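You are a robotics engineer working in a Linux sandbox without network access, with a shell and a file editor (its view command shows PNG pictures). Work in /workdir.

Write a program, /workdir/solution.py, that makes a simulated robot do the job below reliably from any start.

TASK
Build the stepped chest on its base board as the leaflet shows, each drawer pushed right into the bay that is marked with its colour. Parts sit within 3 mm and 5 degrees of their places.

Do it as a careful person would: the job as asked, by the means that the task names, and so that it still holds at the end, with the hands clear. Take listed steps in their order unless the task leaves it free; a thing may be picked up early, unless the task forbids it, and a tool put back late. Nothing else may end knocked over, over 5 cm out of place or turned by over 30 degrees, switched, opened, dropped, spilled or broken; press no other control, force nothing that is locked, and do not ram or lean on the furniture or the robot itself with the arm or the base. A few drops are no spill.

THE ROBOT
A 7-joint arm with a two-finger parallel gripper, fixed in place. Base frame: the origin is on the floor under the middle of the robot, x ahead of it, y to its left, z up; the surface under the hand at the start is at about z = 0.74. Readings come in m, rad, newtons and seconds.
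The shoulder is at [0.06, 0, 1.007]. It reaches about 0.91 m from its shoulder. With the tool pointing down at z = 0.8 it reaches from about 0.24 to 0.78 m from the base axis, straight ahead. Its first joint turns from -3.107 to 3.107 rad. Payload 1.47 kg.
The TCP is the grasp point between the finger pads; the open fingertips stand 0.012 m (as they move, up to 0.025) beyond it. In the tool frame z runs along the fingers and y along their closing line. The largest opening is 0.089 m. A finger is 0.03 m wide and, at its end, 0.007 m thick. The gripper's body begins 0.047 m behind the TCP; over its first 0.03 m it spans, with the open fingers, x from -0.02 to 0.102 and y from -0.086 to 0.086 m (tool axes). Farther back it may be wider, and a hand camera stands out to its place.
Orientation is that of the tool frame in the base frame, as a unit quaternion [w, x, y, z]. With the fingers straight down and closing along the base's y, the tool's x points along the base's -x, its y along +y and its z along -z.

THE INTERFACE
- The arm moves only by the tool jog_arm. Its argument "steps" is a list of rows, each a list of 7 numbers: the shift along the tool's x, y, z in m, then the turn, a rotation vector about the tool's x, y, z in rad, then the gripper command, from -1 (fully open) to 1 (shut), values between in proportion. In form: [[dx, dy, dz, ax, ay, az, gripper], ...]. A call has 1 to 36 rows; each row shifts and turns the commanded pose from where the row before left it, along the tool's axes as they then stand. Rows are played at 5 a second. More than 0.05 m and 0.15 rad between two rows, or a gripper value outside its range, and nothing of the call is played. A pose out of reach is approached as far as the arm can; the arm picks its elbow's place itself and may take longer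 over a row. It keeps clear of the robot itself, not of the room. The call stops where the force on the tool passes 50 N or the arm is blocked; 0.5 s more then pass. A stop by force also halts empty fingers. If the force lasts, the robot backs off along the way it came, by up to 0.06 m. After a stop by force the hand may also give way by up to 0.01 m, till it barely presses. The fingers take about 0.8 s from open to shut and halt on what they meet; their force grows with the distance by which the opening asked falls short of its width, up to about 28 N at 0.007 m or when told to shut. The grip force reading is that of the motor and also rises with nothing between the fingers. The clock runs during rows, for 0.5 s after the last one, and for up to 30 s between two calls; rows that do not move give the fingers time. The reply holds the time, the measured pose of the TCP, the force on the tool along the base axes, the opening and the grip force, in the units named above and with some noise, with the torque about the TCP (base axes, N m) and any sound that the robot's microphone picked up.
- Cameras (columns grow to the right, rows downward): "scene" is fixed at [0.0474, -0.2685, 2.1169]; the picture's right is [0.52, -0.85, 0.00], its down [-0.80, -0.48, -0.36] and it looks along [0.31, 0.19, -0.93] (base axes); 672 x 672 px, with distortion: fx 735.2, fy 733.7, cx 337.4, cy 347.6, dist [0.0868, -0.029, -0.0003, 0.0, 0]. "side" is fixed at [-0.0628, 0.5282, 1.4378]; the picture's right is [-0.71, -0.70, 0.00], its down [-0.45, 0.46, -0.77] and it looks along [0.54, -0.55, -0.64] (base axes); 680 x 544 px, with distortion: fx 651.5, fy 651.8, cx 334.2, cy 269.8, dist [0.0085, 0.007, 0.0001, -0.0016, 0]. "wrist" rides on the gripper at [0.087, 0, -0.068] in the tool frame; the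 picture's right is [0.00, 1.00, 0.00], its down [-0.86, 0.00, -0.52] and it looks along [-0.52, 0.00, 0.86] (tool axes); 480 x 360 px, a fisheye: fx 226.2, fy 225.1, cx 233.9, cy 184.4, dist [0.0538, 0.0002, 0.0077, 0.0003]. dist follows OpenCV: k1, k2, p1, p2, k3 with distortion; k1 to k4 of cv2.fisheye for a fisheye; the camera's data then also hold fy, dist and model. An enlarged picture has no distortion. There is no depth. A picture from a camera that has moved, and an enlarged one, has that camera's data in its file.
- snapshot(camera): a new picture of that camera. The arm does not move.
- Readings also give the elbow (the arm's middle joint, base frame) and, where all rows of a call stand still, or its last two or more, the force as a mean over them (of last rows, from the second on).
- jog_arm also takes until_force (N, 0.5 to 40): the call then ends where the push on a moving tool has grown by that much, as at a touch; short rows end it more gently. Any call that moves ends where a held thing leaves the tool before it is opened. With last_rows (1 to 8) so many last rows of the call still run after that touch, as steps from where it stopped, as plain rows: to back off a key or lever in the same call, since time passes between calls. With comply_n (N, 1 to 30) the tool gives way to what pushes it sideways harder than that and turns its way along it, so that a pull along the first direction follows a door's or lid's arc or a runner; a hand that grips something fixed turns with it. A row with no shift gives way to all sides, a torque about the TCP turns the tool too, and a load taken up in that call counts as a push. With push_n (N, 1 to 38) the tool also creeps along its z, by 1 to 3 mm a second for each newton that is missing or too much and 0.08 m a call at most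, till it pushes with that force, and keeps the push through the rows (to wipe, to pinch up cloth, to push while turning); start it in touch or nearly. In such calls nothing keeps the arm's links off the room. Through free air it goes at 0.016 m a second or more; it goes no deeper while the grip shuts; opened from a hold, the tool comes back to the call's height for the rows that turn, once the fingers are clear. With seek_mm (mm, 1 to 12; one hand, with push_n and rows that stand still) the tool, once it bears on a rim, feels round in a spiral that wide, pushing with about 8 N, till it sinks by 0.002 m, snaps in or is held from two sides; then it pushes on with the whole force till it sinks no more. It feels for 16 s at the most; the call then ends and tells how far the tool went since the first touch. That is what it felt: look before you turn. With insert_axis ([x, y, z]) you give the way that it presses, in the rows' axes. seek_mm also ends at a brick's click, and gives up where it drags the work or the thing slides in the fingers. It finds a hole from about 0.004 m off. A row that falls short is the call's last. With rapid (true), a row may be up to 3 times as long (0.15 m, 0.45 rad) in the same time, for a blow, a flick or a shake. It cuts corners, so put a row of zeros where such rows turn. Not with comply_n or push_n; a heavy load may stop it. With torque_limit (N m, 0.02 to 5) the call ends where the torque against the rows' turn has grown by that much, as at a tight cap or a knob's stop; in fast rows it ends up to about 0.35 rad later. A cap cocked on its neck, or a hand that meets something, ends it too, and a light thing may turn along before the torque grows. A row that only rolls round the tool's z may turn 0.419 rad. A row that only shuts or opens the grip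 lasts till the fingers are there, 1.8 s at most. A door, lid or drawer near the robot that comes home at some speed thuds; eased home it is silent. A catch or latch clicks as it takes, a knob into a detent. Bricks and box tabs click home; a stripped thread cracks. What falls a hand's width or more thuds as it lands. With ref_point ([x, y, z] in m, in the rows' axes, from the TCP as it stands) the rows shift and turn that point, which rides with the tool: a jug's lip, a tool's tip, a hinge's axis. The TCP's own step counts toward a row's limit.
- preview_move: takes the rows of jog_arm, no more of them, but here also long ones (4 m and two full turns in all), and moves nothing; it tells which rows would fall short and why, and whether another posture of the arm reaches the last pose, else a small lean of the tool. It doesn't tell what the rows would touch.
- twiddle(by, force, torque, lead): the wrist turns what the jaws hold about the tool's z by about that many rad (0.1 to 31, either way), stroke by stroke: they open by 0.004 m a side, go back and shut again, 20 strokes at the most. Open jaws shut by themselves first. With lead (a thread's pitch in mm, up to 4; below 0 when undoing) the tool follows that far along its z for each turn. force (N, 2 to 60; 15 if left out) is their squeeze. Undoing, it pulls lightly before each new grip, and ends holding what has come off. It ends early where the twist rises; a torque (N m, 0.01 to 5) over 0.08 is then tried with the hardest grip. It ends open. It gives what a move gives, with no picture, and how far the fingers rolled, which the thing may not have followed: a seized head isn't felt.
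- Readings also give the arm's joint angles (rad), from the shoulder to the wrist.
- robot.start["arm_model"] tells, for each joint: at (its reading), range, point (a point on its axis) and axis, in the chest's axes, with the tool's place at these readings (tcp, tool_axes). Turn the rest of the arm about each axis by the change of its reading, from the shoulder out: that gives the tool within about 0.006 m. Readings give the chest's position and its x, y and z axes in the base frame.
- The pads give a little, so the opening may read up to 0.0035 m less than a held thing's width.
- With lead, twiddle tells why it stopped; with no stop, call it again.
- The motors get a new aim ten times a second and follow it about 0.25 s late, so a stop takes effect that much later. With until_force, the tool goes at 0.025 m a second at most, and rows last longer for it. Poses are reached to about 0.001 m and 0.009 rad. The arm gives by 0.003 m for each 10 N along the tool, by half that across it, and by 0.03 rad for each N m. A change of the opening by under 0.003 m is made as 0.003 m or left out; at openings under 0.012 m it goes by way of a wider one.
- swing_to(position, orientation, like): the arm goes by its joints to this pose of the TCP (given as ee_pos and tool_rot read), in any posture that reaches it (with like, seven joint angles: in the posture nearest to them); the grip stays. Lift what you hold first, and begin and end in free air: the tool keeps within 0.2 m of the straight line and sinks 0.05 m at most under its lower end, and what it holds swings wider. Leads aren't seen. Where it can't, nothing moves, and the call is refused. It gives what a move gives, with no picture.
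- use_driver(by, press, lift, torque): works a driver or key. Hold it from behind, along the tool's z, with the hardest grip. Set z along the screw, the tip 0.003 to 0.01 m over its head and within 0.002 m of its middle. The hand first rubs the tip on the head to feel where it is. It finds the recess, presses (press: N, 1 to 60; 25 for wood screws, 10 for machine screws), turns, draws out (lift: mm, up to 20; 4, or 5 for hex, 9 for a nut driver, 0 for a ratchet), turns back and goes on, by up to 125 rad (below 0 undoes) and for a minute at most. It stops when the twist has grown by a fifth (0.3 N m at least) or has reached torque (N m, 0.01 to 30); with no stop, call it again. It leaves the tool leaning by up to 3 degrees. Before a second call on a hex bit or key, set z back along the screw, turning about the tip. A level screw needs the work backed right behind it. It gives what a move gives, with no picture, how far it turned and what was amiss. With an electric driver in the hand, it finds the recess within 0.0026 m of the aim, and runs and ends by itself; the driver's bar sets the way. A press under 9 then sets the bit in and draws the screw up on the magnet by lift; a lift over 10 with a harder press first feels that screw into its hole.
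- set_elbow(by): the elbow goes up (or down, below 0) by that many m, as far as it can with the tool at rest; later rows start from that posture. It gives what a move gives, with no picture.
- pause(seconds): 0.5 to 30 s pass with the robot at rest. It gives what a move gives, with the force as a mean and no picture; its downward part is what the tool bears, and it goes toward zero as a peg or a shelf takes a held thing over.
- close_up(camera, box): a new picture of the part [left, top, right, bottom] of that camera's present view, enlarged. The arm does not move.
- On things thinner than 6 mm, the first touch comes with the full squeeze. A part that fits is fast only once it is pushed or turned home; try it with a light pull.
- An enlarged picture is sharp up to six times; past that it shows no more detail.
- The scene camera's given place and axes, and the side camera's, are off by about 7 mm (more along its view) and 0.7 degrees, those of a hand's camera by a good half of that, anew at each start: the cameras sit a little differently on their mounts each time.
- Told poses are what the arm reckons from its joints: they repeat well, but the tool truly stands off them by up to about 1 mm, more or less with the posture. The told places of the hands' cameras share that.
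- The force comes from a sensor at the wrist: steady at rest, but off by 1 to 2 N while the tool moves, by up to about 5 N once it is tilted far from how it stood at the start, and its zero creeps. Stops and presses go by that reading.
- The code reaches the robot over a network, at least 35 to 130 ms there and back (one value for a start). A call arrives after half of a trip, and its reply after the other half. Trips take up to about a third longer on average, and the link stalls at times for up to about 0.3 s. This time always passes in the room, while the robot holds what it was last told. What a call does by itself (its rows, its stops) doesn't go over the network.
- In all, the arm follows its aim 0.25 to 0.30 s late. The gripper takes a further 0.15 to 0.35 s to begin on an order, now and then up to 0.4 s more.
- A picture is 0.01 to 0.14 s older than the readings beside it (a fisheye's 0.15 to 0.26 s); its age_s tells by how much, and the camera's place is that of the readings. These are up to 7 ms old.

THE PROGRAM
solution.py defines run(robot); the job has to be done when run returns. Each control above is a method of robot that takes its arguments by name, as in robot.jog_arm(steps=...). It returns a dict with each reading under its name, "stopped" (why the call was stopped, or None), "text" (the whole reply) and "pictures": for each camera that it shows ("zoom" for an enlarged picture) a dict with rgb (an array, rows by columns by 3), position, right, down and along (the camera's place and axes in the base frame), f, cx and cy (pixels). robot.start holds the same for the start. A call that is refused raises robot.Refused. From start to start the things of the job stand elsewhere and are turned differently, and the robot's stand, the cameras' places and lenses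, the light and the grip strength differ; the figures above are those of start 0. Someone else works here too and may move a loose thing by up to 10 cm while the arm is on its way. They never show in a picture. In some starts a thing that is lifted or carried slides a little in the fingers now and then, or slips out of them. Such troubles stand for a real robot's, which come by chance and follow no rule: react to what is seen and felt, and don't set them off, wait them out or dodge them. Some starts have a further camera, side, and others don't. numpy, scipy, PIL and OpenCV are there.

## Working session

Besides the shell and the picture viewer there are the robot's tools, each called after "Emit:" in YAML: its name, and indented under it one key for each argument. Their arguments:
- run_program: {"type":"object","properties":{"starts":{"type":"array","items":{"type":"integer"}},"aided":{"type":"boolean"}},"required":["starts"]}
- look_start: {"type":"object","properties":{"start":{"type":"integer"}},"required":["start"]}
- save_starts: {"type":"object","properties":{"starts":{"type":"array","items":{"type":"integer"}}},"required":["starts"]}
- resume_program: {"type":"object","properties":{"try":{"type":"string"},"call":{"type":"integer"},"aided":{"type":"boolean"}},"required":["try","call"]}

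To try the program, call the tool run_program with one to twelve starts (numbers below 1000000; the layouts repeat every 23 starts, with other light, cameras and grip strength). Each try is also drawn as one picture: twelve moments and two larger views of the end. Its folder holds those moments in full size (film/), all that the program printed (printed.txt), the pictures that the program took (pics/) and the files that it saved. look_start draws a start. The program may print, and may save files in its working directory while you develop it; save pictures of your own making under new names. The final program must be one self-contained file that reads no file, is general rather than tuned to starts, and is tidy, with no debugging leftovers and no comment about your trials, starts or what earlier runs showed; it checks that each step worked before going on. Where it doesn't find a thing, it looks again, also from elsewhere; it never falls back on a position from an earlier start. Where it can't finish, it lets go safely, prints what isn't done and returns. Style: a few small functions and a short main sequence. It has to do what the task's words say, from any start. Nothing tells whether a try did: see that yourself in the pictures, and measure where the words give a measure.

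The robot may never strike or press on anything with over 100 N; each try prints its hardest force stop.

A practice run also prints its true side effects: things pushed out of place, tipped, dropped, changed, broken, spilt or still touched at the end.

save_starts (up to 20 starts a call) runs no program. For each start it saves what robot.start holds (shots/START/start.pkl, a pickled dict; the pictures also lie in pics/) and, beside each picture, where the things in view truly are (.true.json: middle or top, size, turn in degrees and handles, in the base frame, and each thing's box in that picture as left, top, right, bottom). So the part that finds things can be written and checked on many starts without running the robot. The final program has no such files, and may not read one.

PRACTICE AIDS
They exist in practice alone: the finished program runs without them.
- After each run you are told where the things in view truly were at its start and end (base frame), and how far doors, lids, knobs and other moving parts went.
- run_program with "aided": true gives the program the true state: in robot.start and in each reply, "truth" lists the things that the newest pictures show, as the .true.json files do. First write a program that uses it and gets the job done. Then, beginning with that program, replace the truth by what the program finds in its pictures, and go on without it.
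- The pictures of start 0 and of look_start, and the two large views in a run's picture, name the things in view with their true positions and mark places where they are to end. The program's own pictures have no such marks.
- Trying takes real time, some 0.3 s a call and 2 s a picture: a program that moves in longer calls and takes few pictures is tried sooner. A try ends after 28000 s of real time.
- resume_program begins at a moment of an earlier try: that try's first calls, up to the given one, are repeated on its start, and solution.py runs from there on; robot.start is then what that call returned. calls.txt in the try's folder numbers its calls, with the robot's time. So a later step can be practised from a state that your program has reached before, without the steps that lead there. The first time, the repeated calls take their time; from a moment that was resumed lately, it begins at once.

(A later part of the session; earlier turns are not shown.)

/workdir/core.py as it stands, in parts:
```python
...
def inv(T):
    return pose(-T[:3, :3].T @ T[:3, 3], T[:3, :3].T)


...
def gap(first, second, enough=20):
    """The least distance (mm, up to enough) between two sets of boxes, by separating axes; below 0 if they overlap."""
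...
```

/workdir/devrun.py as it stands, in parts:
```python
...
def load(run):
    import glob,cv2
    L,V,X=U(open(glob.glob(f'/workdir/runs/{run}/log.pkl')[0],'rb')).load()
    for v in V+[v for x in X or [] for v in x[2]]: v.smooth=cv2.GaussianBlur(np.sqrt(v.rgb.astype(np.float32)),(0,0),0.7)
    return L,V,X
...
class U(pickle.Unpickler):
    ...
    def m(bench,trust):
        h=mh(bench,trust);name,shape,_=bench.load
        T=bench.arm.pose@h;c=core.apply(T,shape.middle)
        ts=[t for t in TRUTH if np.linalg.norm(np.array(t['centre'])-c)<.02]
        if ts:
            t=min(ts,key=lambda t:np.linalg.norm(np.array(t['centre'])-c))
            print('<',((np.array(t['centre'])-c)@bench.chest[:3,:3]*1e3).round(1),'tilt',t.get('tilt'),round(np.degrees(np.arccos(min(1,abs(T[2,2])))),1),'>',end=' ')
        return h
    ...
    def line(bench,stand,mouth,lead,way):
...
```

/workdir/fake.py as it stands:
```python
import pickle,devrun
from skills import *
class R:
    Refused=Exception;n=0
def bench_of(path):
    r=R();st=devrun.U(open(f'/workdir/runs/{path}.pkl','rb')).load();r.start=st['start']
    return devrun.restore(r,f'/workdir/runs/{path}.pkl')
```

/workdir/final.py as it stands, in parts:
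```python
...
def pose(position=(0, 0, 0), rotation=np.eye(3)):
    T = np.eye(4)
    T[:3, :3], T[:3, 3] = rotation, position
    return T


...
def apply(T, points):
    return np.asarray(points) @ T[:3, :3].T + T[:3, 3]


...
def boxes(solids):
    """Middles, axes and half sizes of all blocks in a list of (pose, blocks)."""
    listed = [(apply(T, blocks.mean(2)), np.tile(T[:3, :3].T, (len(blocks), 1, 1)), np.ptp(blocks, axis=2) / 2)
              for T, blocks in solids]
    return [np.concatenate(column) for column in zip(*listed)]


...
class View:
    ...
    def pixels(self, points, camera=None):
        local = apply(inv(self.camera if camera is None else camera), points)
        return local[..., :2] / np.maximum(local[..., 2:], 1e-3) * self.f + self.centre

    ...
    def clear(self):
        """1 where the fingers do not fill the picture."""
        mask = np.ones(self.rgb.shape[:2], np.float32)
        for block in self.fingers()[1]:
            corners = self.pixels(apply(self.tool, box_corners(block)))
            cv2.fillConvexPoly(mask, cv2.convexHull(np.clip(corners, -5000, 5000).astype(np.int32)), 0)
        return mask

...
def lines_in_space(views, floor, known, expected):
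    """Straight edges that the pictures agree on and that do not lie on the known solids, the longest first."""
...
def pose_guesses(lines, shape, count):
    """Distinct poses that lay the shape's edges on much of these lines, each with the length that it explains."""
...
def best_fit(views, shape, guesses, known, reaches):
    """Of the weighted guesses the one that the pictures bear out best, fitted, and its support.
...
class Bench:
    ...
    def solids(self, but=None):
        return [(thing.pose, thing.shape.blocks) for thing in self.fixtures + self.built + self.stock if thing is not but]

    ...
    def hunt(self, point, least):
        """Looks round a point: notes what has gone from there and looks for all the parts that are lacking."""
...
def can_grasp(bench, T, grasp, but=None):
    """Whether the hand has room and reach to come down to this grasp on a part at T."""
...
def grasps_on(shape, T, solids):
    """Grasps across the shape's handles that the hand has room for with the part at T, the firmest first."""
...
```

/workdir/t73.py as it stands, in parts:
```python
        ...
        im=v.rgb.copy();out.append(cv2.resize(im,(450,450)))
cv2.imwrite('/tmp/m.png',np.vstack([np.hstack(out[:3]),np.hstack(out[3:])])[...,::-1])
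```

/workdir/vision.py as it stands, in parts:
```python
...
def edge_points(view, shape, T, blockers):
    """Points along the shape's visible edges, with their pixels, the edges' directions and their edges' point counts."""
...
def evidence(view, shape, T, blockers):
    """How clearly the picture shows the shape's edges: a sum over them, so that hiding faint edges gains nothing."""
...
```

```bash
cd /workdir; grep -n "" runs/058_start43/dbg.txt | sed -n '9,20p' | cut -c1-650; echo; cut -c1-500 runs/058_start41/dbg.txt | tail -5; echo; cut -c1-420 runs/058_start40/dbg.txt | tail -16
```

```text
9:short upr 0.90 c24h20 held 0.85 held 0.86 ok 0.85 1.7  cp4@246 v50
10:tall back 0.89 c23h60 
11:!! tall back panel: DROPPED @260 w0.0 [-17.  69. 218.] hunt2 0.81 exam 0.93 0.72 0.92 0.71 0.76 0.85 [-16. 112.  12.] [0.01, -0.96, 0.27] 
12:  drag [ -46. -111.    0.] 
13:!! tall back panel: it had to be drawn into the open @299 w0.0 [112.  60.  86.] hunt3 0.66 exam 0.49 0.50 0.47 0.51 0.46 0.40 [67. -7. 19.] [0.99, -0.05, 0.1] hunt4 0.64 exam 0.29 0.32 0.29 0.32 0.31 0.48 [63.  7.  6.] [-0.08, 0.99, -0.11] gone medium back panel exam 0.72 0.76 0.72 0.75 0.25 0.77 [230.  76.  30.] [-0.02, -0.01, 1.0] hunt5 0.57 exam 0.20 0.19 0.20 0.20 0.21 0.10 [299.  80.  52.] [0.05, -0.02, 1.0] hunt6 0.56 hunt7 0.46 hunt8 0.27 hunt9 0.52 hunt10 0.71 exam 0.54 0.57 0.53 0.56 0.63 0.42 [-40.   1.  76.] [-0.1, -0.08, 0.99] gone short back panel exam 0.37 0.38 0.38 0.37 0.32 0.82 [369.  76.  18.] [-0.01, 0.01, 1.0] hunt11 0.
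14:  restage w4 lean 0.10 0.10 to [299.  77.  49.] [-0. -0.  1.] @829 tall back 0.60 w5.2 
15:!! tall back panel: the fingers did not close on it @835 w9.2 [-37. -12. 160.] hunt27 0.69 exam 0.56 0.57 0.56 0.57 0.52 0.38 [-39.  26.  92.] [0.1, -0.13, -0.99] hunt28 0.74 exam 0.61 0.61 0.62 0.62 0.54 0.33 [-38.  36.  93.] [-0.08, -0.13, 0.99] hunt29 0.57 hunt30 0.71 exam 0.58 0.59 0.59 0.59 0.63 0.44 [-40.  -0.  76.] [-0.1, -0.07, 0.99] hunt31 0.65 exam 0.53 0.54 0.53 0.55 0.29 0.57 [-99.   8.  84.] [-0.14, 0.12, -0.98] hunt32 0.66 exam 0.59 0.59 0.59 0.58 0.62 0.45 [-99.   6.  79.] [-0.11, -0.13, 0.99] hunt33 0.51 hunt34 0.44 exam 0.20 0.20 0.20 0.20 0.25 0.07 [299.  80.  54.] [0.05, -0.03, 1.0] hunt35 0.52 hunt36 0.42 hunt37 0.43 hu
16:  restage w4 lean 0.08 0.10 to [299.  77.  49.] [-0. -0.  1.] @1273 tall back 0.73 w5.2 
17:!! tall back panel: the fingers did not close on it @1279 w9.2 [-30.  -1. 159.] hunt47 0.59 hunt48 0.55 hunt49 0.51 hunt50 0.69 exam 0.55 0.54 0.56 0.53 0.51 0.49 [-38.   0.  76.] [0.1, -0.07, -0.99] hunt51 0.67 exam 0.28 0.27 0.32 0.27 0.32 0.34 [-47. 226.  -4.] [-0.47, 0.88, 0.01] hunt52 0.41 hunt53 0.83 exam 0.39 0.39 0.39 0.39 0.43 0.35 [-24. 272.  81.] [-0.19, 0.98, -0.06] hunt54 0.49 exam 0.20 0.19 0.19 0.21 0.26 0.09 [299.  80.  54.] [0.05, -0.02, 1.0] hunt55 0.61 exam 0.54 0.51 0.51 0.52 0.51 0.53 [73. -6. 19.] [0.99, 0.02, -0.1] hunt56 0.46 hunt57 0.48 hunt58 0.66 exam 0.17 0.16 0.12 0.17 0.09 0.15 [-135.   26.   28.] [-0.87, 0.47
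18:  restage w4 lean 0.11 0.12 to [299.  77.  49.] [-0.  0. -1.] @1762 tall back 0.63 w5.2 
19:!! tall back panel: the fingers did not close on it @1768 w9.2 [-86.  -7. 159.] hunt69 0.55 hunt70 0.59 hunt71 0.33 hunt72 0.39 hunt73 0.60 exam 0.44 0.45 0.44 0.44 0.40 0.53 [-38.   0.  77.] [-0.08, -0.04, 1.0] hunt74 0.43 hunt75 0.42 hunt76 0.40 hunt77 0.50 exam 0.20 0.21 0.20 0.20 0.24 0.09 [299.  80.  54.] [0.05, -0.02, 1.0] hunt78 0.50 hunt79 0.59 hunt80 0.60 exam 0.26 0.26 0.25 0.26 0.25 0.23 [-248.   87.   40.] [0.11, 0.81, 0.57] hunt81 0.47 hunt82 0.52 hunt83 0.41 exam 0.22 0.20 0.20 0.22 0.28 0.11 [299.  80.  53.] [0.05, -0.02, 1.0] hunt84 0.54 hunt85 0.47 hunt86 0.46 hunt87 0.43 hunt88 0.70 exam 0.30 0.38 0.30 0.38 0.30 0.30 [-46
20:cpx@ 2371

cp0@46
tall end  0.90 c16h0 
!! tall end upright: DROPPED @58 w0.0 [-208.   45.  167.] gone tall inner upright exam 0.35 0.34 0.47 0.40 0.42 0.27 [-171.  182.   62.] [-0.01, 0.01, -1.0] hunt1 0.90 exam 0.76 0.30 0.24 0.60 0.76 0.77 [-193.   77.   17.] [-0.91, 0.2, 0.37] hunt1 0.90 exam 0.85 0.64 0.48 0.42 0.85 0.78 [-165.  184.   61.] [-0.09, -0.0, 1.0] exam 0.22 0.29 0.22 0.24 0.27 0.27 [-269.  159.   57.] [0.01, -0.0, -1.0] hunt2 0.90 exam 0.80 0.36 0.24 0.56 0.80 0.80 [-192.   77.   18.] [-0.91, 0.2, 0.37] TROUBLE it lie
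cpx@ 166
cpu 67

left bay  0.87 c28h20 held 0.98 held 0.98 push 0.9 [ 2. 17. 38.] cp15@1089 v203

  restage w47 lean 0.01 0.01 to [180. -90.   0.] [-0.  0.  1.] @1089 left bay  1.00 c20h0 
!! left bay drawer: DROPPED @1102 w0.0 [ 119. -139.   43.] hunt11 0.97 exam 0.87 0.37 0.64 0.42 0.87 0.87 [ 160. -129.    1.] [0.0, 0.01, 1.0] flat 0.85 left bay  0.92 c18h0 held 0.92 held 0.92 push 0.1 [ 2. 17. 38.] cp16@1161 v213
middle ba 0.86 c16h0 held 0.87 held 0.91 push -0.0 [-1.  1.  1.] [23.  5. 31.] cp17@1194 v217
middle ba 0.89 c25h0 held 1.00 held 0.95 push 0.8 [24.  6. 33.] cp18@1223 v221
right bay 0.40 
!! right bay drawer: it is not where it was @1228 w58.5 [234.  24.  65.] gone right bay drawer exam 0.35 0.49 0.32 0.43 0.34 0.33 [200.  25.   1.] [-0.01, -0.02, -1.0] hunt12 0.94 exam 0.81 0.55 0.71 0.55 0.81 0.81 [210.  28.   0.] [-0.0, 0.0, 1.0] flat 0.82 right bay 0.93 c16h0 held 0.97 held 0.97 push -0.1 [49. 42. 10.] cp19@1303 v236
crest str 0.92 c35h0 
!! crest strip: DROPPED @1316 w0.0 [  7. 119.  66.] hunt13 0.97 exam 0.73 0.62 0.62 0.73 0.60 0.86 [22.  3. 78.] [0.0, 0.53, -0.85] 
  drag [  -0. -120.    0.] 
!! crest strip: it had to be drawn into the open @1355 w0.0 [144.   3. 135.] hunt14 0.56 hunt15 0.52 hunt16 0.48 hunt17 0.44 hunt18 0.68 exam 0.47 0.49 0.50 0.47 0.48 0.42 [36.  3. 77.] [0.12, 0.29, 0.95] hunt19 0.56 hunt20 0.35 hunt21 0.00 exam 0.48 0.43 0.42 0.45 0.32 0.46 [435.  98.   9.] [0.0, -0.04, 1.0] hunt22 0.55 hunt23 0.00 hunt24 0.39 hunt25 0.38 hunt26 0.44 hunt27 0.65 exam 0.65 0.69 0.69 0.66 0.68 0.55 [ 
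  restage w6 lean 0.60 1.10 to [-57.  28. 142.] [0. 0. 1.] @1751 
!! crest strip: the arm did not arrive (stopped in row 1: the force on the tool changed by as much as was asked; the commanded pose now lies on the row's line, as far along as the tool got) @1754 w18.0 [-33.  76. 148.] gone crest strip exam 0.59 0.68 0.67 0.60 0.63 0.66 [-18.  47.  48.] [0.99, 0.02, 0.1] hunt35 0.44 hunt36 0.75 exam 0.59 0.80 0.81 0.69 0.61 0.78 [-56.  34. 119.] [-0.01, 0.37, 0.93] TROUBLE it lies wh
cpx@ 1817
cpu 492
```

View /workdir/runs/058_start43/film.png

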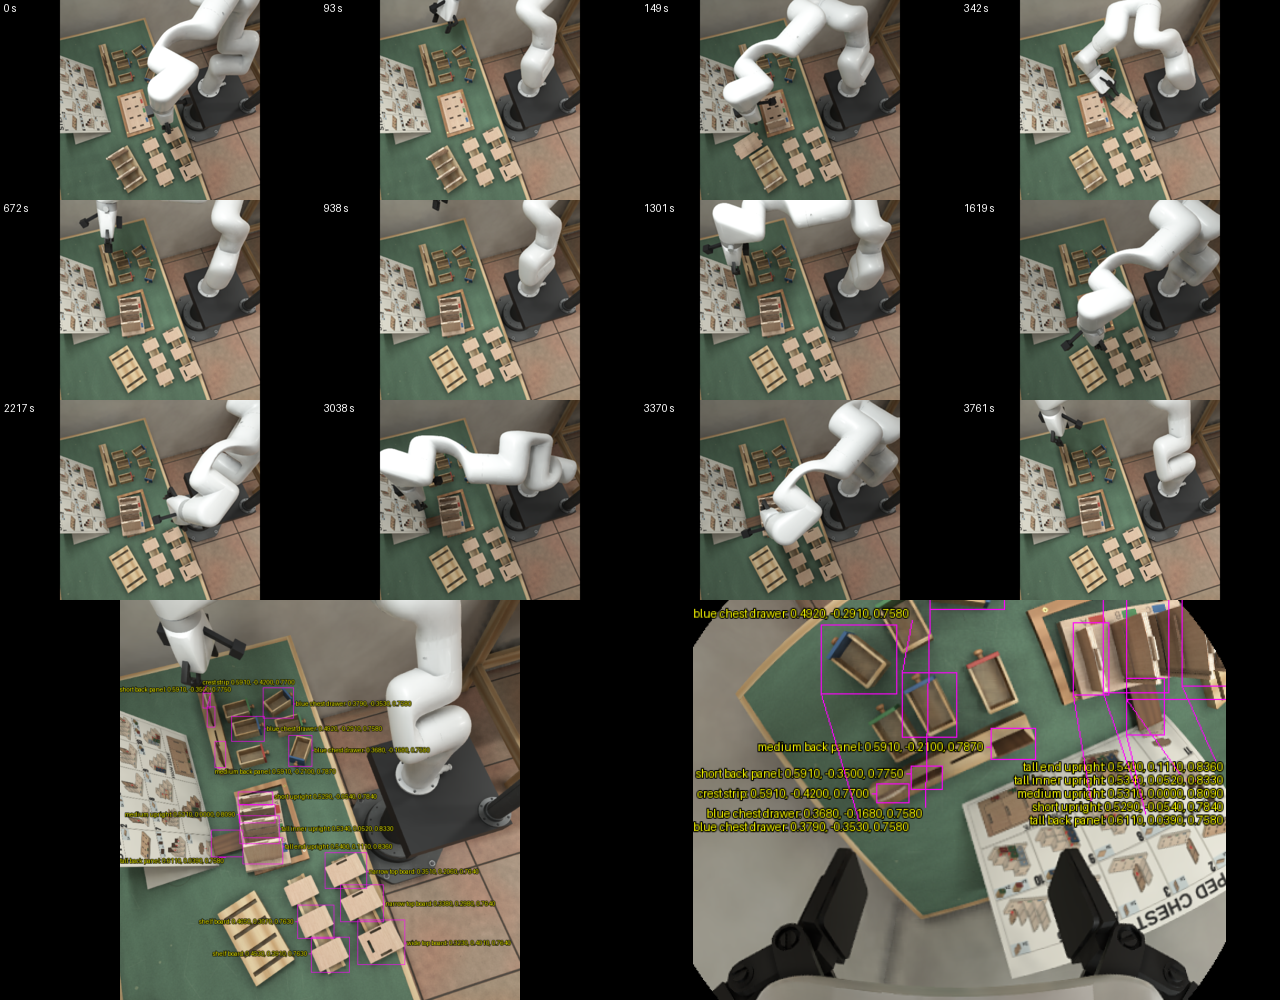

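```bash
cd /workdir && awk '$1>=290 && $1<=302' runs/058_start43/trace.txt | cut -c1-260; awk '$1>=260 && $1<=290' runs/058_start43/trace.txt | grep -v "F\[[ -]*[01]\.[0-9 ] *[ -]*[01]\.[0-9 ] *[ -]*[01]\.[0-9 ]*\]  $" | cut -c1-260; ls runs/058_start43/pics | sed -n '1,400p' | awk -F_ '$1>=270 && $1<=310' | grep png | tr '\n' ' '; grep -h "force on the tool passed\|passed 50\|50 N" runs/058_start42/trace.txt | cut -c1-300
```

```text
291 swing_to look_around/travel/swing p[ 534.1   30.2 1069.4] q2.03 -1.05 -1.15 1.67 -0.98 1.88 -2.42 w88.4 F[ 0.4 -0.4 -0.1]  
292 jog_arm look_around/travel/dropping p[ 533.8   30.1 1069.9] q2.03 -1.05 -1.15 1.68 -0.98 1.88 -2.42 w88.4 F[ 0.5 -0.3  0.2]  
294 swing_to drag/travel/swing p[ 609.5   16.9 1069.9] q0.03 0.26 -0.00 1.42 0.00 1.46 -1.02 w88.4 F[ 0.3 -0.3  0.4]  
295 jog_arm drag/travel/dropping p[616.4  17.6 920.6] q0.03 0.33 0.00 1.75 -0.00 1.06 -1.02 w0.0 F[ 0.5 -0.6  0.2]  
296 jog_arm drag/travel/dropping p[619.8  16.9 824.7] q0.03 0.47 0.01 1.84 -0.00 0.83 -1.02 w0.0 F[ 0.3 -0.4  0. ]  
297 jog_arm take/restage/drag p[620.7  16.9 796.1] q0.02 0.52 0.01 1.85 -0.01 0.77 -1.02 w0.0 F[ 0.6 -0.4  0.2] stopped in row 13: the force on the tool changed by as much as was asked; the commanded pose now lies on the row's line, as far along as the tool go
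298 jog_arm take/restage/drag p[587.7 -91.3 832.4] q-0.15 0.39 -0.03 1.93 0.01 0.83 -1.21 w0.0 F[20.3  4.6 21.3]  
299 jog_arm restage/drag/glide p[574.1 -92.9 844. ] q-0.15 0.33 -0.02 2.00 0.01 0.82 -1.23 w0.0 F[2.6 2.2 1.9]  
300 jog_arm fit/back_off/set_opening p[574.3 -92.8 845.1] q-0.15 0.33 -0.03 1.99 0.01 0.83 -1.23 w8.0 F[2.6 2.1 2.8]  
301 jog_arm run/fit/back_off p[573.9 -94.6 873.5] q-0.16 0.28 -0.02 1.97 0.01 0.90 -1.24 w8.0 F[ 0.5 -0.2  0.2]  
302 jog_arm hunt/look_around/travel p[ 573.6  -94.3 1069.5] q-0.16 0.15 -0.02 1.56 0.00 1.43 -1.23 w88.8 F[ 0.8 -0.6 -0.2]  
431 jog_arm take/restage/drag p[595.8 -89.7 768.3] q-0.20 0.53 0.04 1.94 -0.03 0.68 -0.15 w0.0 F[0.4 0.2 0.1] stopped in row 8: the force on the tool passed its limit at 50 N (the readings are from after the stop); the commanded pose is now the measured one 
```

```bash
cd /workdir && cat > t81.py <<'EOF'
"""replay a hunt: t81.py RUN CP N K"""
from t68 import *
import devrun,cv2,hunt
run,cp,n,k=sys.argv[1],sys.argv[2],int(sys.argv[3]),int(sys.argv[4])
b=bench_of(run+'/'+cp)
L,V,X_=devrun.load(run)
shape=PLAN[k].shape
lack,pt,views,known=X_[n];solids=[(T,s.blocks) for _,s,T in known]
expected = np.concatenate([apply(T, s.edges) for _, s, T in known])
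lines = lines_in_space(views, b.floor, solids, expected);print(len(lines),'lines')
guesses = [(length ** 0.3, T) for length, T in pose_guesses(lines, shape, 20)]
hunt.DEBUG.clear();T, support = best_fit(views, shape, guesses, solids, (4, 2.5, 1.5, 1.2))
for w,s,fs,P in sorted(hunt.DEBUG,key=lambda e:-e[0]*e[1])[:6]:
    print(f'{w:.2f} {s:.2f}',np.round(fs,1),(apply(inv(b.chest)@P,shape.middle)*1e3).round(),P[2,:3].round(2),[len(edge_points(v,shape,P,solids)[0]) for v in views],round(sum(max(0,evidence(v,shape,P,solids)) for v in views),1))
out=[]
for v in views:
    im=v.rgb.copy()
    for e in apply(T,shape.edges):
        p=v.pixels(e);cv2.line(im,*[tuple(np.clip(q,-3000,3000).astype(int).tolist()) for q in p],(255,0,0),1)
    out.append(cv2.resize(im,(420,420)))
out+=[out[0]*0]*(6-len(out))
cv2.imwrite('/tmp/m.png',np.vstack([np.hstack(out[:3]),np.hstack(out[3:])])[...,::-1])
EOF
OMP_NUM_THREADS=1 python3 t81.py 058_start40 cp19 13 19; grep -n "^def edge_points" -A22 vision.py
```

```text
116 lines
0.38 0.97 [-12.6   0.7] [20.  3. 78.] [ 0.   0.5 -0.9] [8, 12, 8, 6, 16] 2.2
0.39 0.83 [-11.3  -0. ] [-58.  33. 122.] [-0.   0.3 -1. ] [25, 17, 15, 20, 18] 6.8
0.40 0.62 [-7.2  0.9] [36.  3. 81.] [-0.  -0.6 -0.8] [25, 27, 22, 14, 45] 4.7
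0.39 0.49 [-4.7 -1.4] [-58.  10. 139.] [ 0.1 -0.9  0.3] [9, 33, 26, 14, 76] 2.3
0.38 0.50 [-5.  -3.2] [41.  2. 86.] [-0.1  0.9 -0.4] [24, 27, 28, 29, 55] 2.4
0.38 0.48 [-4.  -8.3] [ 37.   0. 102.] [ 0.1 -0.4  0.9] [26, 26, 34, 31, 68] 2.8
217:def edge_points(view, shape, T, blockers):
218-    """Points along the shape's visible edges, with their pixels, the edges' directions and their edges' point counts."""
219-    ends = view.pixels(apply(T, shape.edges))
220-    lengths = np.linalg.norm(ends[:, 1] - ends[:, 0], axis=1)
221-    counts = np.clip(lengths // 7 + (lengths > 5), 0, 60).astype(int)
222-    edge = np.repeat(np.arange(len(counts)), counts)
223-    share = np.concatenate([(np.arange(n) + 1) / (n + 1) for n in counts])[:, None]
224-    points = shape.edges[edge, 0] * (1 - share) + shape.edges[edge, 1] * share
225-    placed = apply(T, points)
226-    pixels = view.pixels(placed)
227-    run = view.pixels(placed + (shape.edges[edge, 1] - shape.edges[edge, 0]) @ T[:3, :3].T * 0.01) - pixels
228-    run /= np.linalg.norm(run, axis=1, keepdims=True) + 1e-9
229-    keep = view.inside(pixels) & ~hidden(placed, view.camera[:3, 3], [(T, shape.blocks), view.fingers(), *blockers])
230-    points, pixels, run, edge = points[keep], pixels[keep], run[keep], edge[keep]
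231-    gap = pixels[:, None] - pixels
232-    across = abs(gap[..., 0] * run[:, 1] - gap[..., 1] * run[:, 0])
233-    crowded = (across < 3) & ((gap ** 2).sum(-1) < 64) & (abs(run @ run.T) > 0.9) & (edge[:, None] > edge)
234-    keep = ~crowded.any(1)
235-    return points[keep], pixels[keep], run[keep], np.bincount(edge[keep], minlength=1)[edge[keep]]
236-
237-
238-def nearest_edge(view, pixels, run, reach):
239-    """Offset (px) to the clearest edge across each pixel, and that edge's strength.
```

View /tmp/m.png

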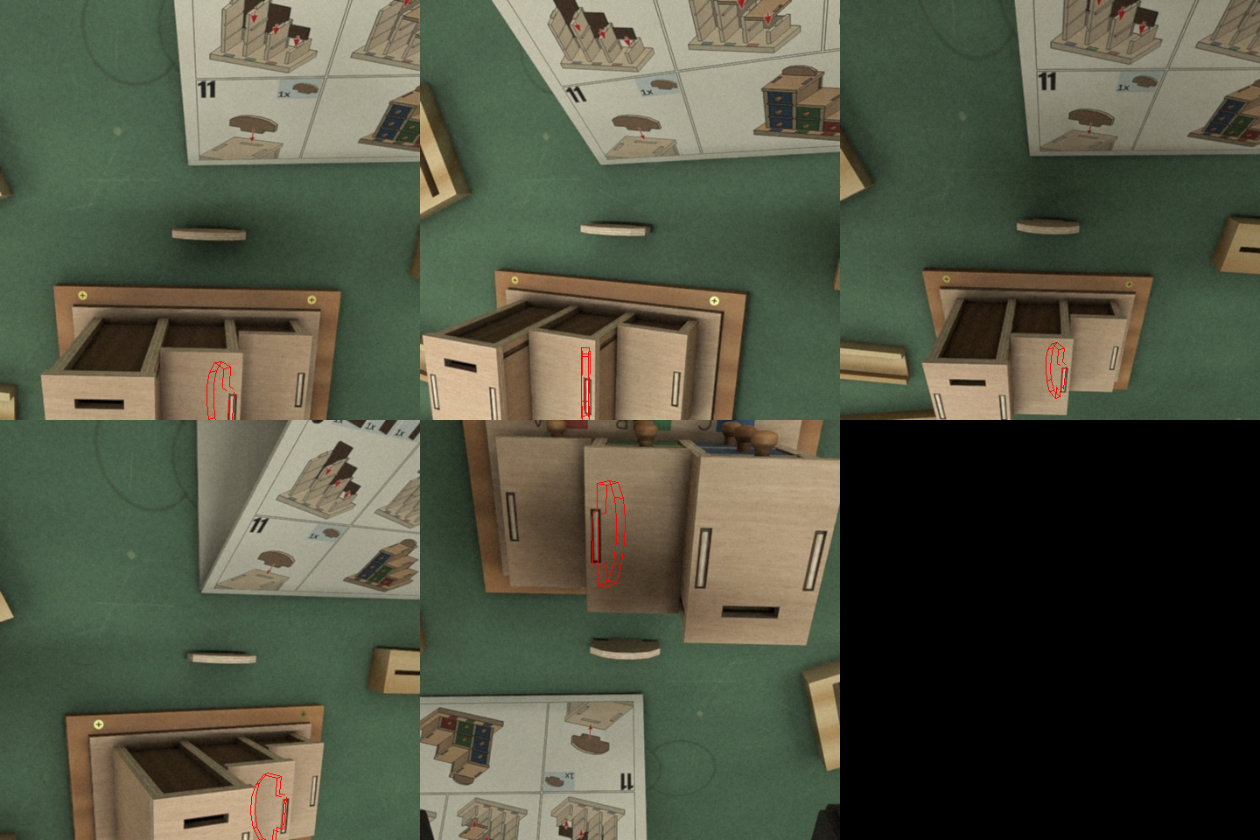

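```bash
cd /workdir && cat >> t81.py <<'EOF'
if len(sys.argv)>5:
    c=np.array(eval(sys.argv[5]));LL=apply(inv(b.chest),lines)*1e3
    near=np.linalg.norm(LL.mean(1)-c,axis=1)<45
    for l in LL[near]: print(l.round().tolist())
    print('far:',[tuple(l.mean(0).round().astype(int).tolist())+(int(np.linalg.norm(l[1]-l[0])),) for l in LL[~near][:25]])
EOF
OMP_NUM_THREADS=1 python3 t81.py 058_start40 cp19 13 19 '(9,118,-3)' | tail -12; grep -n "^def free_spots" -A22 vision.py; grep -n "^def hidden" -A16 vision.py
```

```text
[[43.0, 120.0, -5.0], [-25.0, 122.0, 1.0]]
[[-26.0, 125.0, -5.0], [40.0, 124.0, -13.0]]
[[41.0, 120.0, -5.0], [-19.0, 120.0, 4.0]]
[[35.0, 121.0, 9.0], [-26.0, 122.0, 7.0]]
[[-24.0, 116.0, 13.0], [36.0, 115.0, 7.0]]
[[-24.0, 115.0, 0.0], [27.0, 116.0, 25.0]]
[[-21.0, 114.0, 6.0], [18.0, 115.0, 12.0]]
[[18.0, 121.0, -1.0], [39.0, 120.0, -9.0]]
[[25.0, 115.0, 12.0], [40.0, 114.0, -3.0]]
[[-8.0, 122.0, 8.0], [-21.0, 121.0, 2.0]]
[[38.0, 121.0, 1.0], [27.0, 121.0, 8.0]]
far: [(9, 56, -4, 198), (11, 48, 3, 177), (35, 73, -15, 163), (3, 73, 62, 157), (13, 74, 64, 154), (30, 59, 9, 143), (10, 75, 69, 108), (29, 67, 72, 95), (1, 46, 81, 68), (-82, 56, -6, 50), (21, 69, 80, 49), (-92, 74, -9, 46), (-3, 242, 5, 34), (60, 172, 15, 31), (43, 212, 111, 30), (-57, 27, 135, 30), (-57, 29, 138, 29), (29, 3, 95, 28), (26, 2, 94, 28), (-54, 39, 151, 27), (87, 212, 117, 27), (23, 81, 22, 26), (52, 223, 51, 25), (-35, 76, 0, 25), (110, 73, -15, 24)]
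380:def free_spots(views, base):
381-    """Points on the bench with bare mat all round them."""
382-    grid = np.dstack(np.meshgrid(np.arange(-500, 500, 5), np.arange(-250, 200, 5), -BASE_HEIGHT))
383-    points = apply(base, grid * MM)
384-    shares = colours(views, points)
385-    bare = (np.linalg.norm(shares - np.nanmedian(shares.reshape(-1, 3), axis=0), axis=-1) < 4).any(0)
386-    bare = cv2.morphologyEx(bare.astype(np.uint8), cv2.MORPH_CLOSE, np.ones((3, 3), np.uint8))
387-    room = cv2.distanceTransform(np.pad(bare, 1), cv2.DIST_L2, 5)[1:-1, 1:-1] * 5
388-    return list(points[::8, ::8][room[::8, ::8] > 45])
205:def hidden(points, camera, blockers):
206-    """Which base-frame points lie behind one of the (pose, blocks) as seen from the camera's place."""
207-    behind = np.zeros(len(points), bool)
208-    for T, blocks in blockers:
209-        start = apply(inv(T), points)[:, None]
210-        ray = apply(inv(T), camera) - start + 1e-9
211-        low, high = (blocks[..., 0] + 0.45 * MM - start) / ray, (blocks[..., 1] - 0.45 * MM - start) / ray
212-        enter, leave = np.minimum(low, high).max(-1), np.maximum(low, high).min(-1)
213-        behind |= ((leave > enter) & (leave > 0) & (enter < 1)).any(1)
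214-    return behind
215-
216-
217-def edge_points(view, shape, T, blockers):
218-    """Points along the shape's visible edges, with their pixels, the edges' directions and their edges' point counts."""
219-    ends = view.pixels(apply(T, shape.edges))
220-    lengths = np.linalg.norm(ends[:, 1] - ends[:, 0], axis=1)
221-    counts = np.clip(lengths // 7 + (lengths > 5), 0, 60).astype(int)
```

```bash
cd /workdir && grep -n "^def colours" -A14 vision.py; for r in 42 40; do grep -h -A1 -B1 "  drag" runs/058_start$r/dbg.txt | sed -E 's/exam( -?[0-9.]+){6}/ex/g; s/hunt[0-9]+ [-0-9.]+ //g' | cut -c1-200 | head -14; echo; done; grep -h "restage/drag p" runs/058_start4[02]/trace.txt | cut -c1-150 | sed -E 's/ q[-0-9. ]+ w/ w/'
```

```text
362:def colours(views, points):
363-    """For each view the shares of red, green and blue (per cent) at base-frame points; NaN where it does not show them."""
364-    shares = []
365-    for view in views:
366-        pixels = view.pixels(points)
367-        rgb = sample(view.smooth, pixels) ** 2
368-        shown = view.inside(pixels) & (sample(view.clear(), pixels) > 0.99)
369-        shares.append(np.where(shown[..., None], 100 * rgb / (rgb.sum(-1, keepdims=True) + 1e-6), np.nan))
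370-    return np.array(shares)
371-
372-
373-def colour_along(views, T, start, end):
374-    """The usual colour along a line given in T's axes (mm)."""
375-    shares = colours(views, apply(T, np.linspace(start, end, 9) * MM)).reshape(-1, 3)
376-    shares = shares[~np.isnan(shares[:, 0])]
!! medium back panel: DROPPED @300 w0.0 [ 18.  72. 118.] ex [ 14. 111.  -1.] [0.0, -0.92, -0.38] 
  drag [  0. 120.   0.] 
!! medium back panel: it had to be drawn into the open @339 w0.0 [-119.  110.   35.] ex [ 10. 111.  -4.] [-0.01, -0.95, 0.31] 
  drag [42. 42.  0.] 
!! medium back panel: it had to be drawn into the open @393 w0.0 [-46. 165.  42.] ex [  6. 112. -10.] [0.0, -0.99, -0.14] 
  drag [23. 55.  0.] 
!! medium back panel: it had to be drawn into the open @432 w0.0 [-39. 132.  41.] ex [-10. 119. -16.] [-0.01, -1.0, -0.01] flat 0.96 
  drag [21. 21.  0.] 
!! medium back panel: it had to be drawn into the open @471 w0.0 [-43. 154.  38.] ex [-19. 129. -16.] [0.02, -1.0, 0.0] flat 0.94 

!! narrow top board: DROPPED @579 w0.0 [ 77.  63. 127.] ex [102. -16.  22.] [-0.9, -0.0, 0.44] 
  drag [-85. -85.   0.] 
!! narrow top board: it had to be drawn into the open @618 w0.0 [ 190. -112.   69.] ex [102. -17.  22.] [-0.89, 0.01, -0.46] 
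  drag [-85. -85.   0.] 
!! narrow top board: it had to be drawn into the open @657 w0.0 [ 192. -114.   79.] ex [102. -17.  22.] [-0.89, 0.0, -0.46] 
  drag [-85. -85.   0.] 
!! narrow top board: it had to be drawn into the open @711 w0.0 [ 190. -115.   79.] ex [129. -16.  -3.] [-0.35, -0.02, -0.94] 
--
!! crest strip: DROPPED @1316 w0.0 [  7. 119.  66.] ex [22.  3. 78.] [0.0, 0.53, -0.85] 
  drag [  -0. -120.    0.] 
!! crest strip: it had to be drawn into the open @1355 w0.0 [144.   3. 135.] ex [36.  3. 77.] [0.12, 0.29, 0.95] ex [435.  98.   9.] [0.0, -0.04, 1.0] ex [ 12. 117.  -3.] [-0.11, -0.0, 0.99] flat 0.75

616 jog_arm take/restage/drag p[485.4 -86.2 818.9] w0.0 F[ 0.  -1.2  1.2] stopped in row 13: the force on the to
617 jog_arm take/restage/drag p[ 401.3 -169.7  798.4] w0.0 F[0.1 0.3 0.9]  
655 jog_arm take/restage/drag p[485.3 -86.8 823.9] w0.0 F[ 0.4 -0.8  2. ]  
656 jog_arm take/restage/drag p[ 400.2 -171.7  807. ] w0.0 F[0.5 0.3 1.5]  
709 jog_arm take/restage/drag p[484.4 -85.8 823.8] w0.0 F[0.5 0.3 1. ]  
710 jog_arm take/restage/drag p[ 399.5 -170.4  807.6] w0.0 F[0.4 0.4 0.7]  
1353 jog_arm take/restage/drag p[517.   -4.3 871.9] w0.0 F[-0.4  1.3  3.1] stopped in row 13: the force on the t
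1354 jog_arm take/restage/drag p[ 517.2 -123.5  863.2] w0.0 F[0.  1.3 2.3]  
337 jog_arm take/restage/drag p[ 575.6 -130.7  785.8] w0.0 F[ 0.  -0.1  0.1] stopped in row 11: the force on th
338 jog_arm take/restage/drag p[575.3 -12.  764.3] w0.0 F[-0.6 -2.9  4.9]  
391 jog_arm take/restage/drag p[ 587.9 -126.3  785.1] w0.0 F[ 0.1  0.  -0.4] stopped in row 11: the force on th
392 jog_arm take/restage/drag p[630.5 -83.5 770.4] w0.0 F[ 0.1 -0.3 -0.1]  
430 jog_arm take/restage/drag p[ 582.1 -120.5  769.6] w0.0 F[ 0.4 -0.1 -0.3]  
431 jog_arm take/restage/drag p[595.8 -89.7 768.3] w0.0 F[0.4 0.2 0.1] stopped in row 8: the force on the tool 
469 jog_arm take/restage/drag p[ 597.7 -107.4  768.3] w0.0 F[ 0.3 -0.4  0.2] stopped in row 11: the force on th
470 jog_arm take/restage/drag p[618.6 -86.6 768.2] w0.0 F[-1.5 -1.3  5. ]  
```

```bash
cd /workdir && cat > t82.py <<'EOF'
from t68 import *
import devrun
b=bench_of('058_start41/cpx')
for t in b.stock[:3]: print(t.name,(apply(inv(b.chest)@t.pose,t.shape.middle)*1e3).round(),t.pose[:3,:3].round(2).tolist())
th=[t for t in b.stock if t.name=='tall end upright'][0]
H=grasps_on(th.shape,th.pose,b.solids(th));print(len(H),sum(can_grasp(b,th.pose,h,th) for h in H))
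for h in H[:10]: print(round(h.width),(h.pose[:3,3]*1e3).round(),(th.pose@h.pose)[:3,2].round(2),can_grasp(b,th.pose,h,th))
for o in b.fixtures+b.stock:
    g=gap(boxes([(th.pose,th.shape.blocks)]),boxes([(o.pose,o.shape.blocks)]),40)
    if g<40: print(o.name,round(g,1))
EOF
OMP_NUM_THREADS=1 python3 t82.py; OMP_NUM_THREADS=1 python3 t81.py 058_start41 cp0 2 0
```

```text
tall end upright [-192.   77.   18.] [[0.39, 0.1, 0.91], [0.14, 0.97, -0.17], [-0.91, 0.2, 0.37]]
tall inner upright [-165.  184.   61.] [[0.22, 0.98, 0.02], [-0.97, 0.22, -0.09], [-0.09, -0.0, 1.0]]
middle bay drawer [394.  -2.   0.] [[-0.11, 0.99, -0.0], [-0.99, -0.11, -0.0], [-0.0, 0.0, 1.0]]
0 0
table -0.9
underlay 27.1
holder 10.0
holder 21.1
tall end upright -8.8
tall inner upright 1.6
shelf board 6.6
shelf board 2.9
short upright -0.0
100 lines
0.70 0.90 [-1.  -3.7] [-193.   77.   18.] [-0.9  0.2  0.4] [89, 105, 120, 112, 84] 39.4
0.71 0.64 [-1.  -3.8] [-193.   77.   18.] [ 0.9 -0.2  0.4] [184, 207, 228, 201, 184] 35.7
0.61 0.74 [-0.9 -4.1] [-193.   77.   19.] [-0.9  0.2  0.4] [89, 105, 120, 112, 84] 38.5
0.62 0.64 [-1.  -3.8] [-193.   77.   18.] [ 0.9 -0.2  0.4] [184, 207, 228, 201, 184] 35.7
0.58 0.63 [-1.  -3.8] [-193.   77.   18.] [ 0.9 -0.2  0.4] [184, 207, 228, 201, 184] 35.8
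0.56 0.64 [-1.  -3.8] [-193.   77.   18.] [ 0.9 -0.2  0.4] [185, 207, 228, 201, 184] 35.8
```

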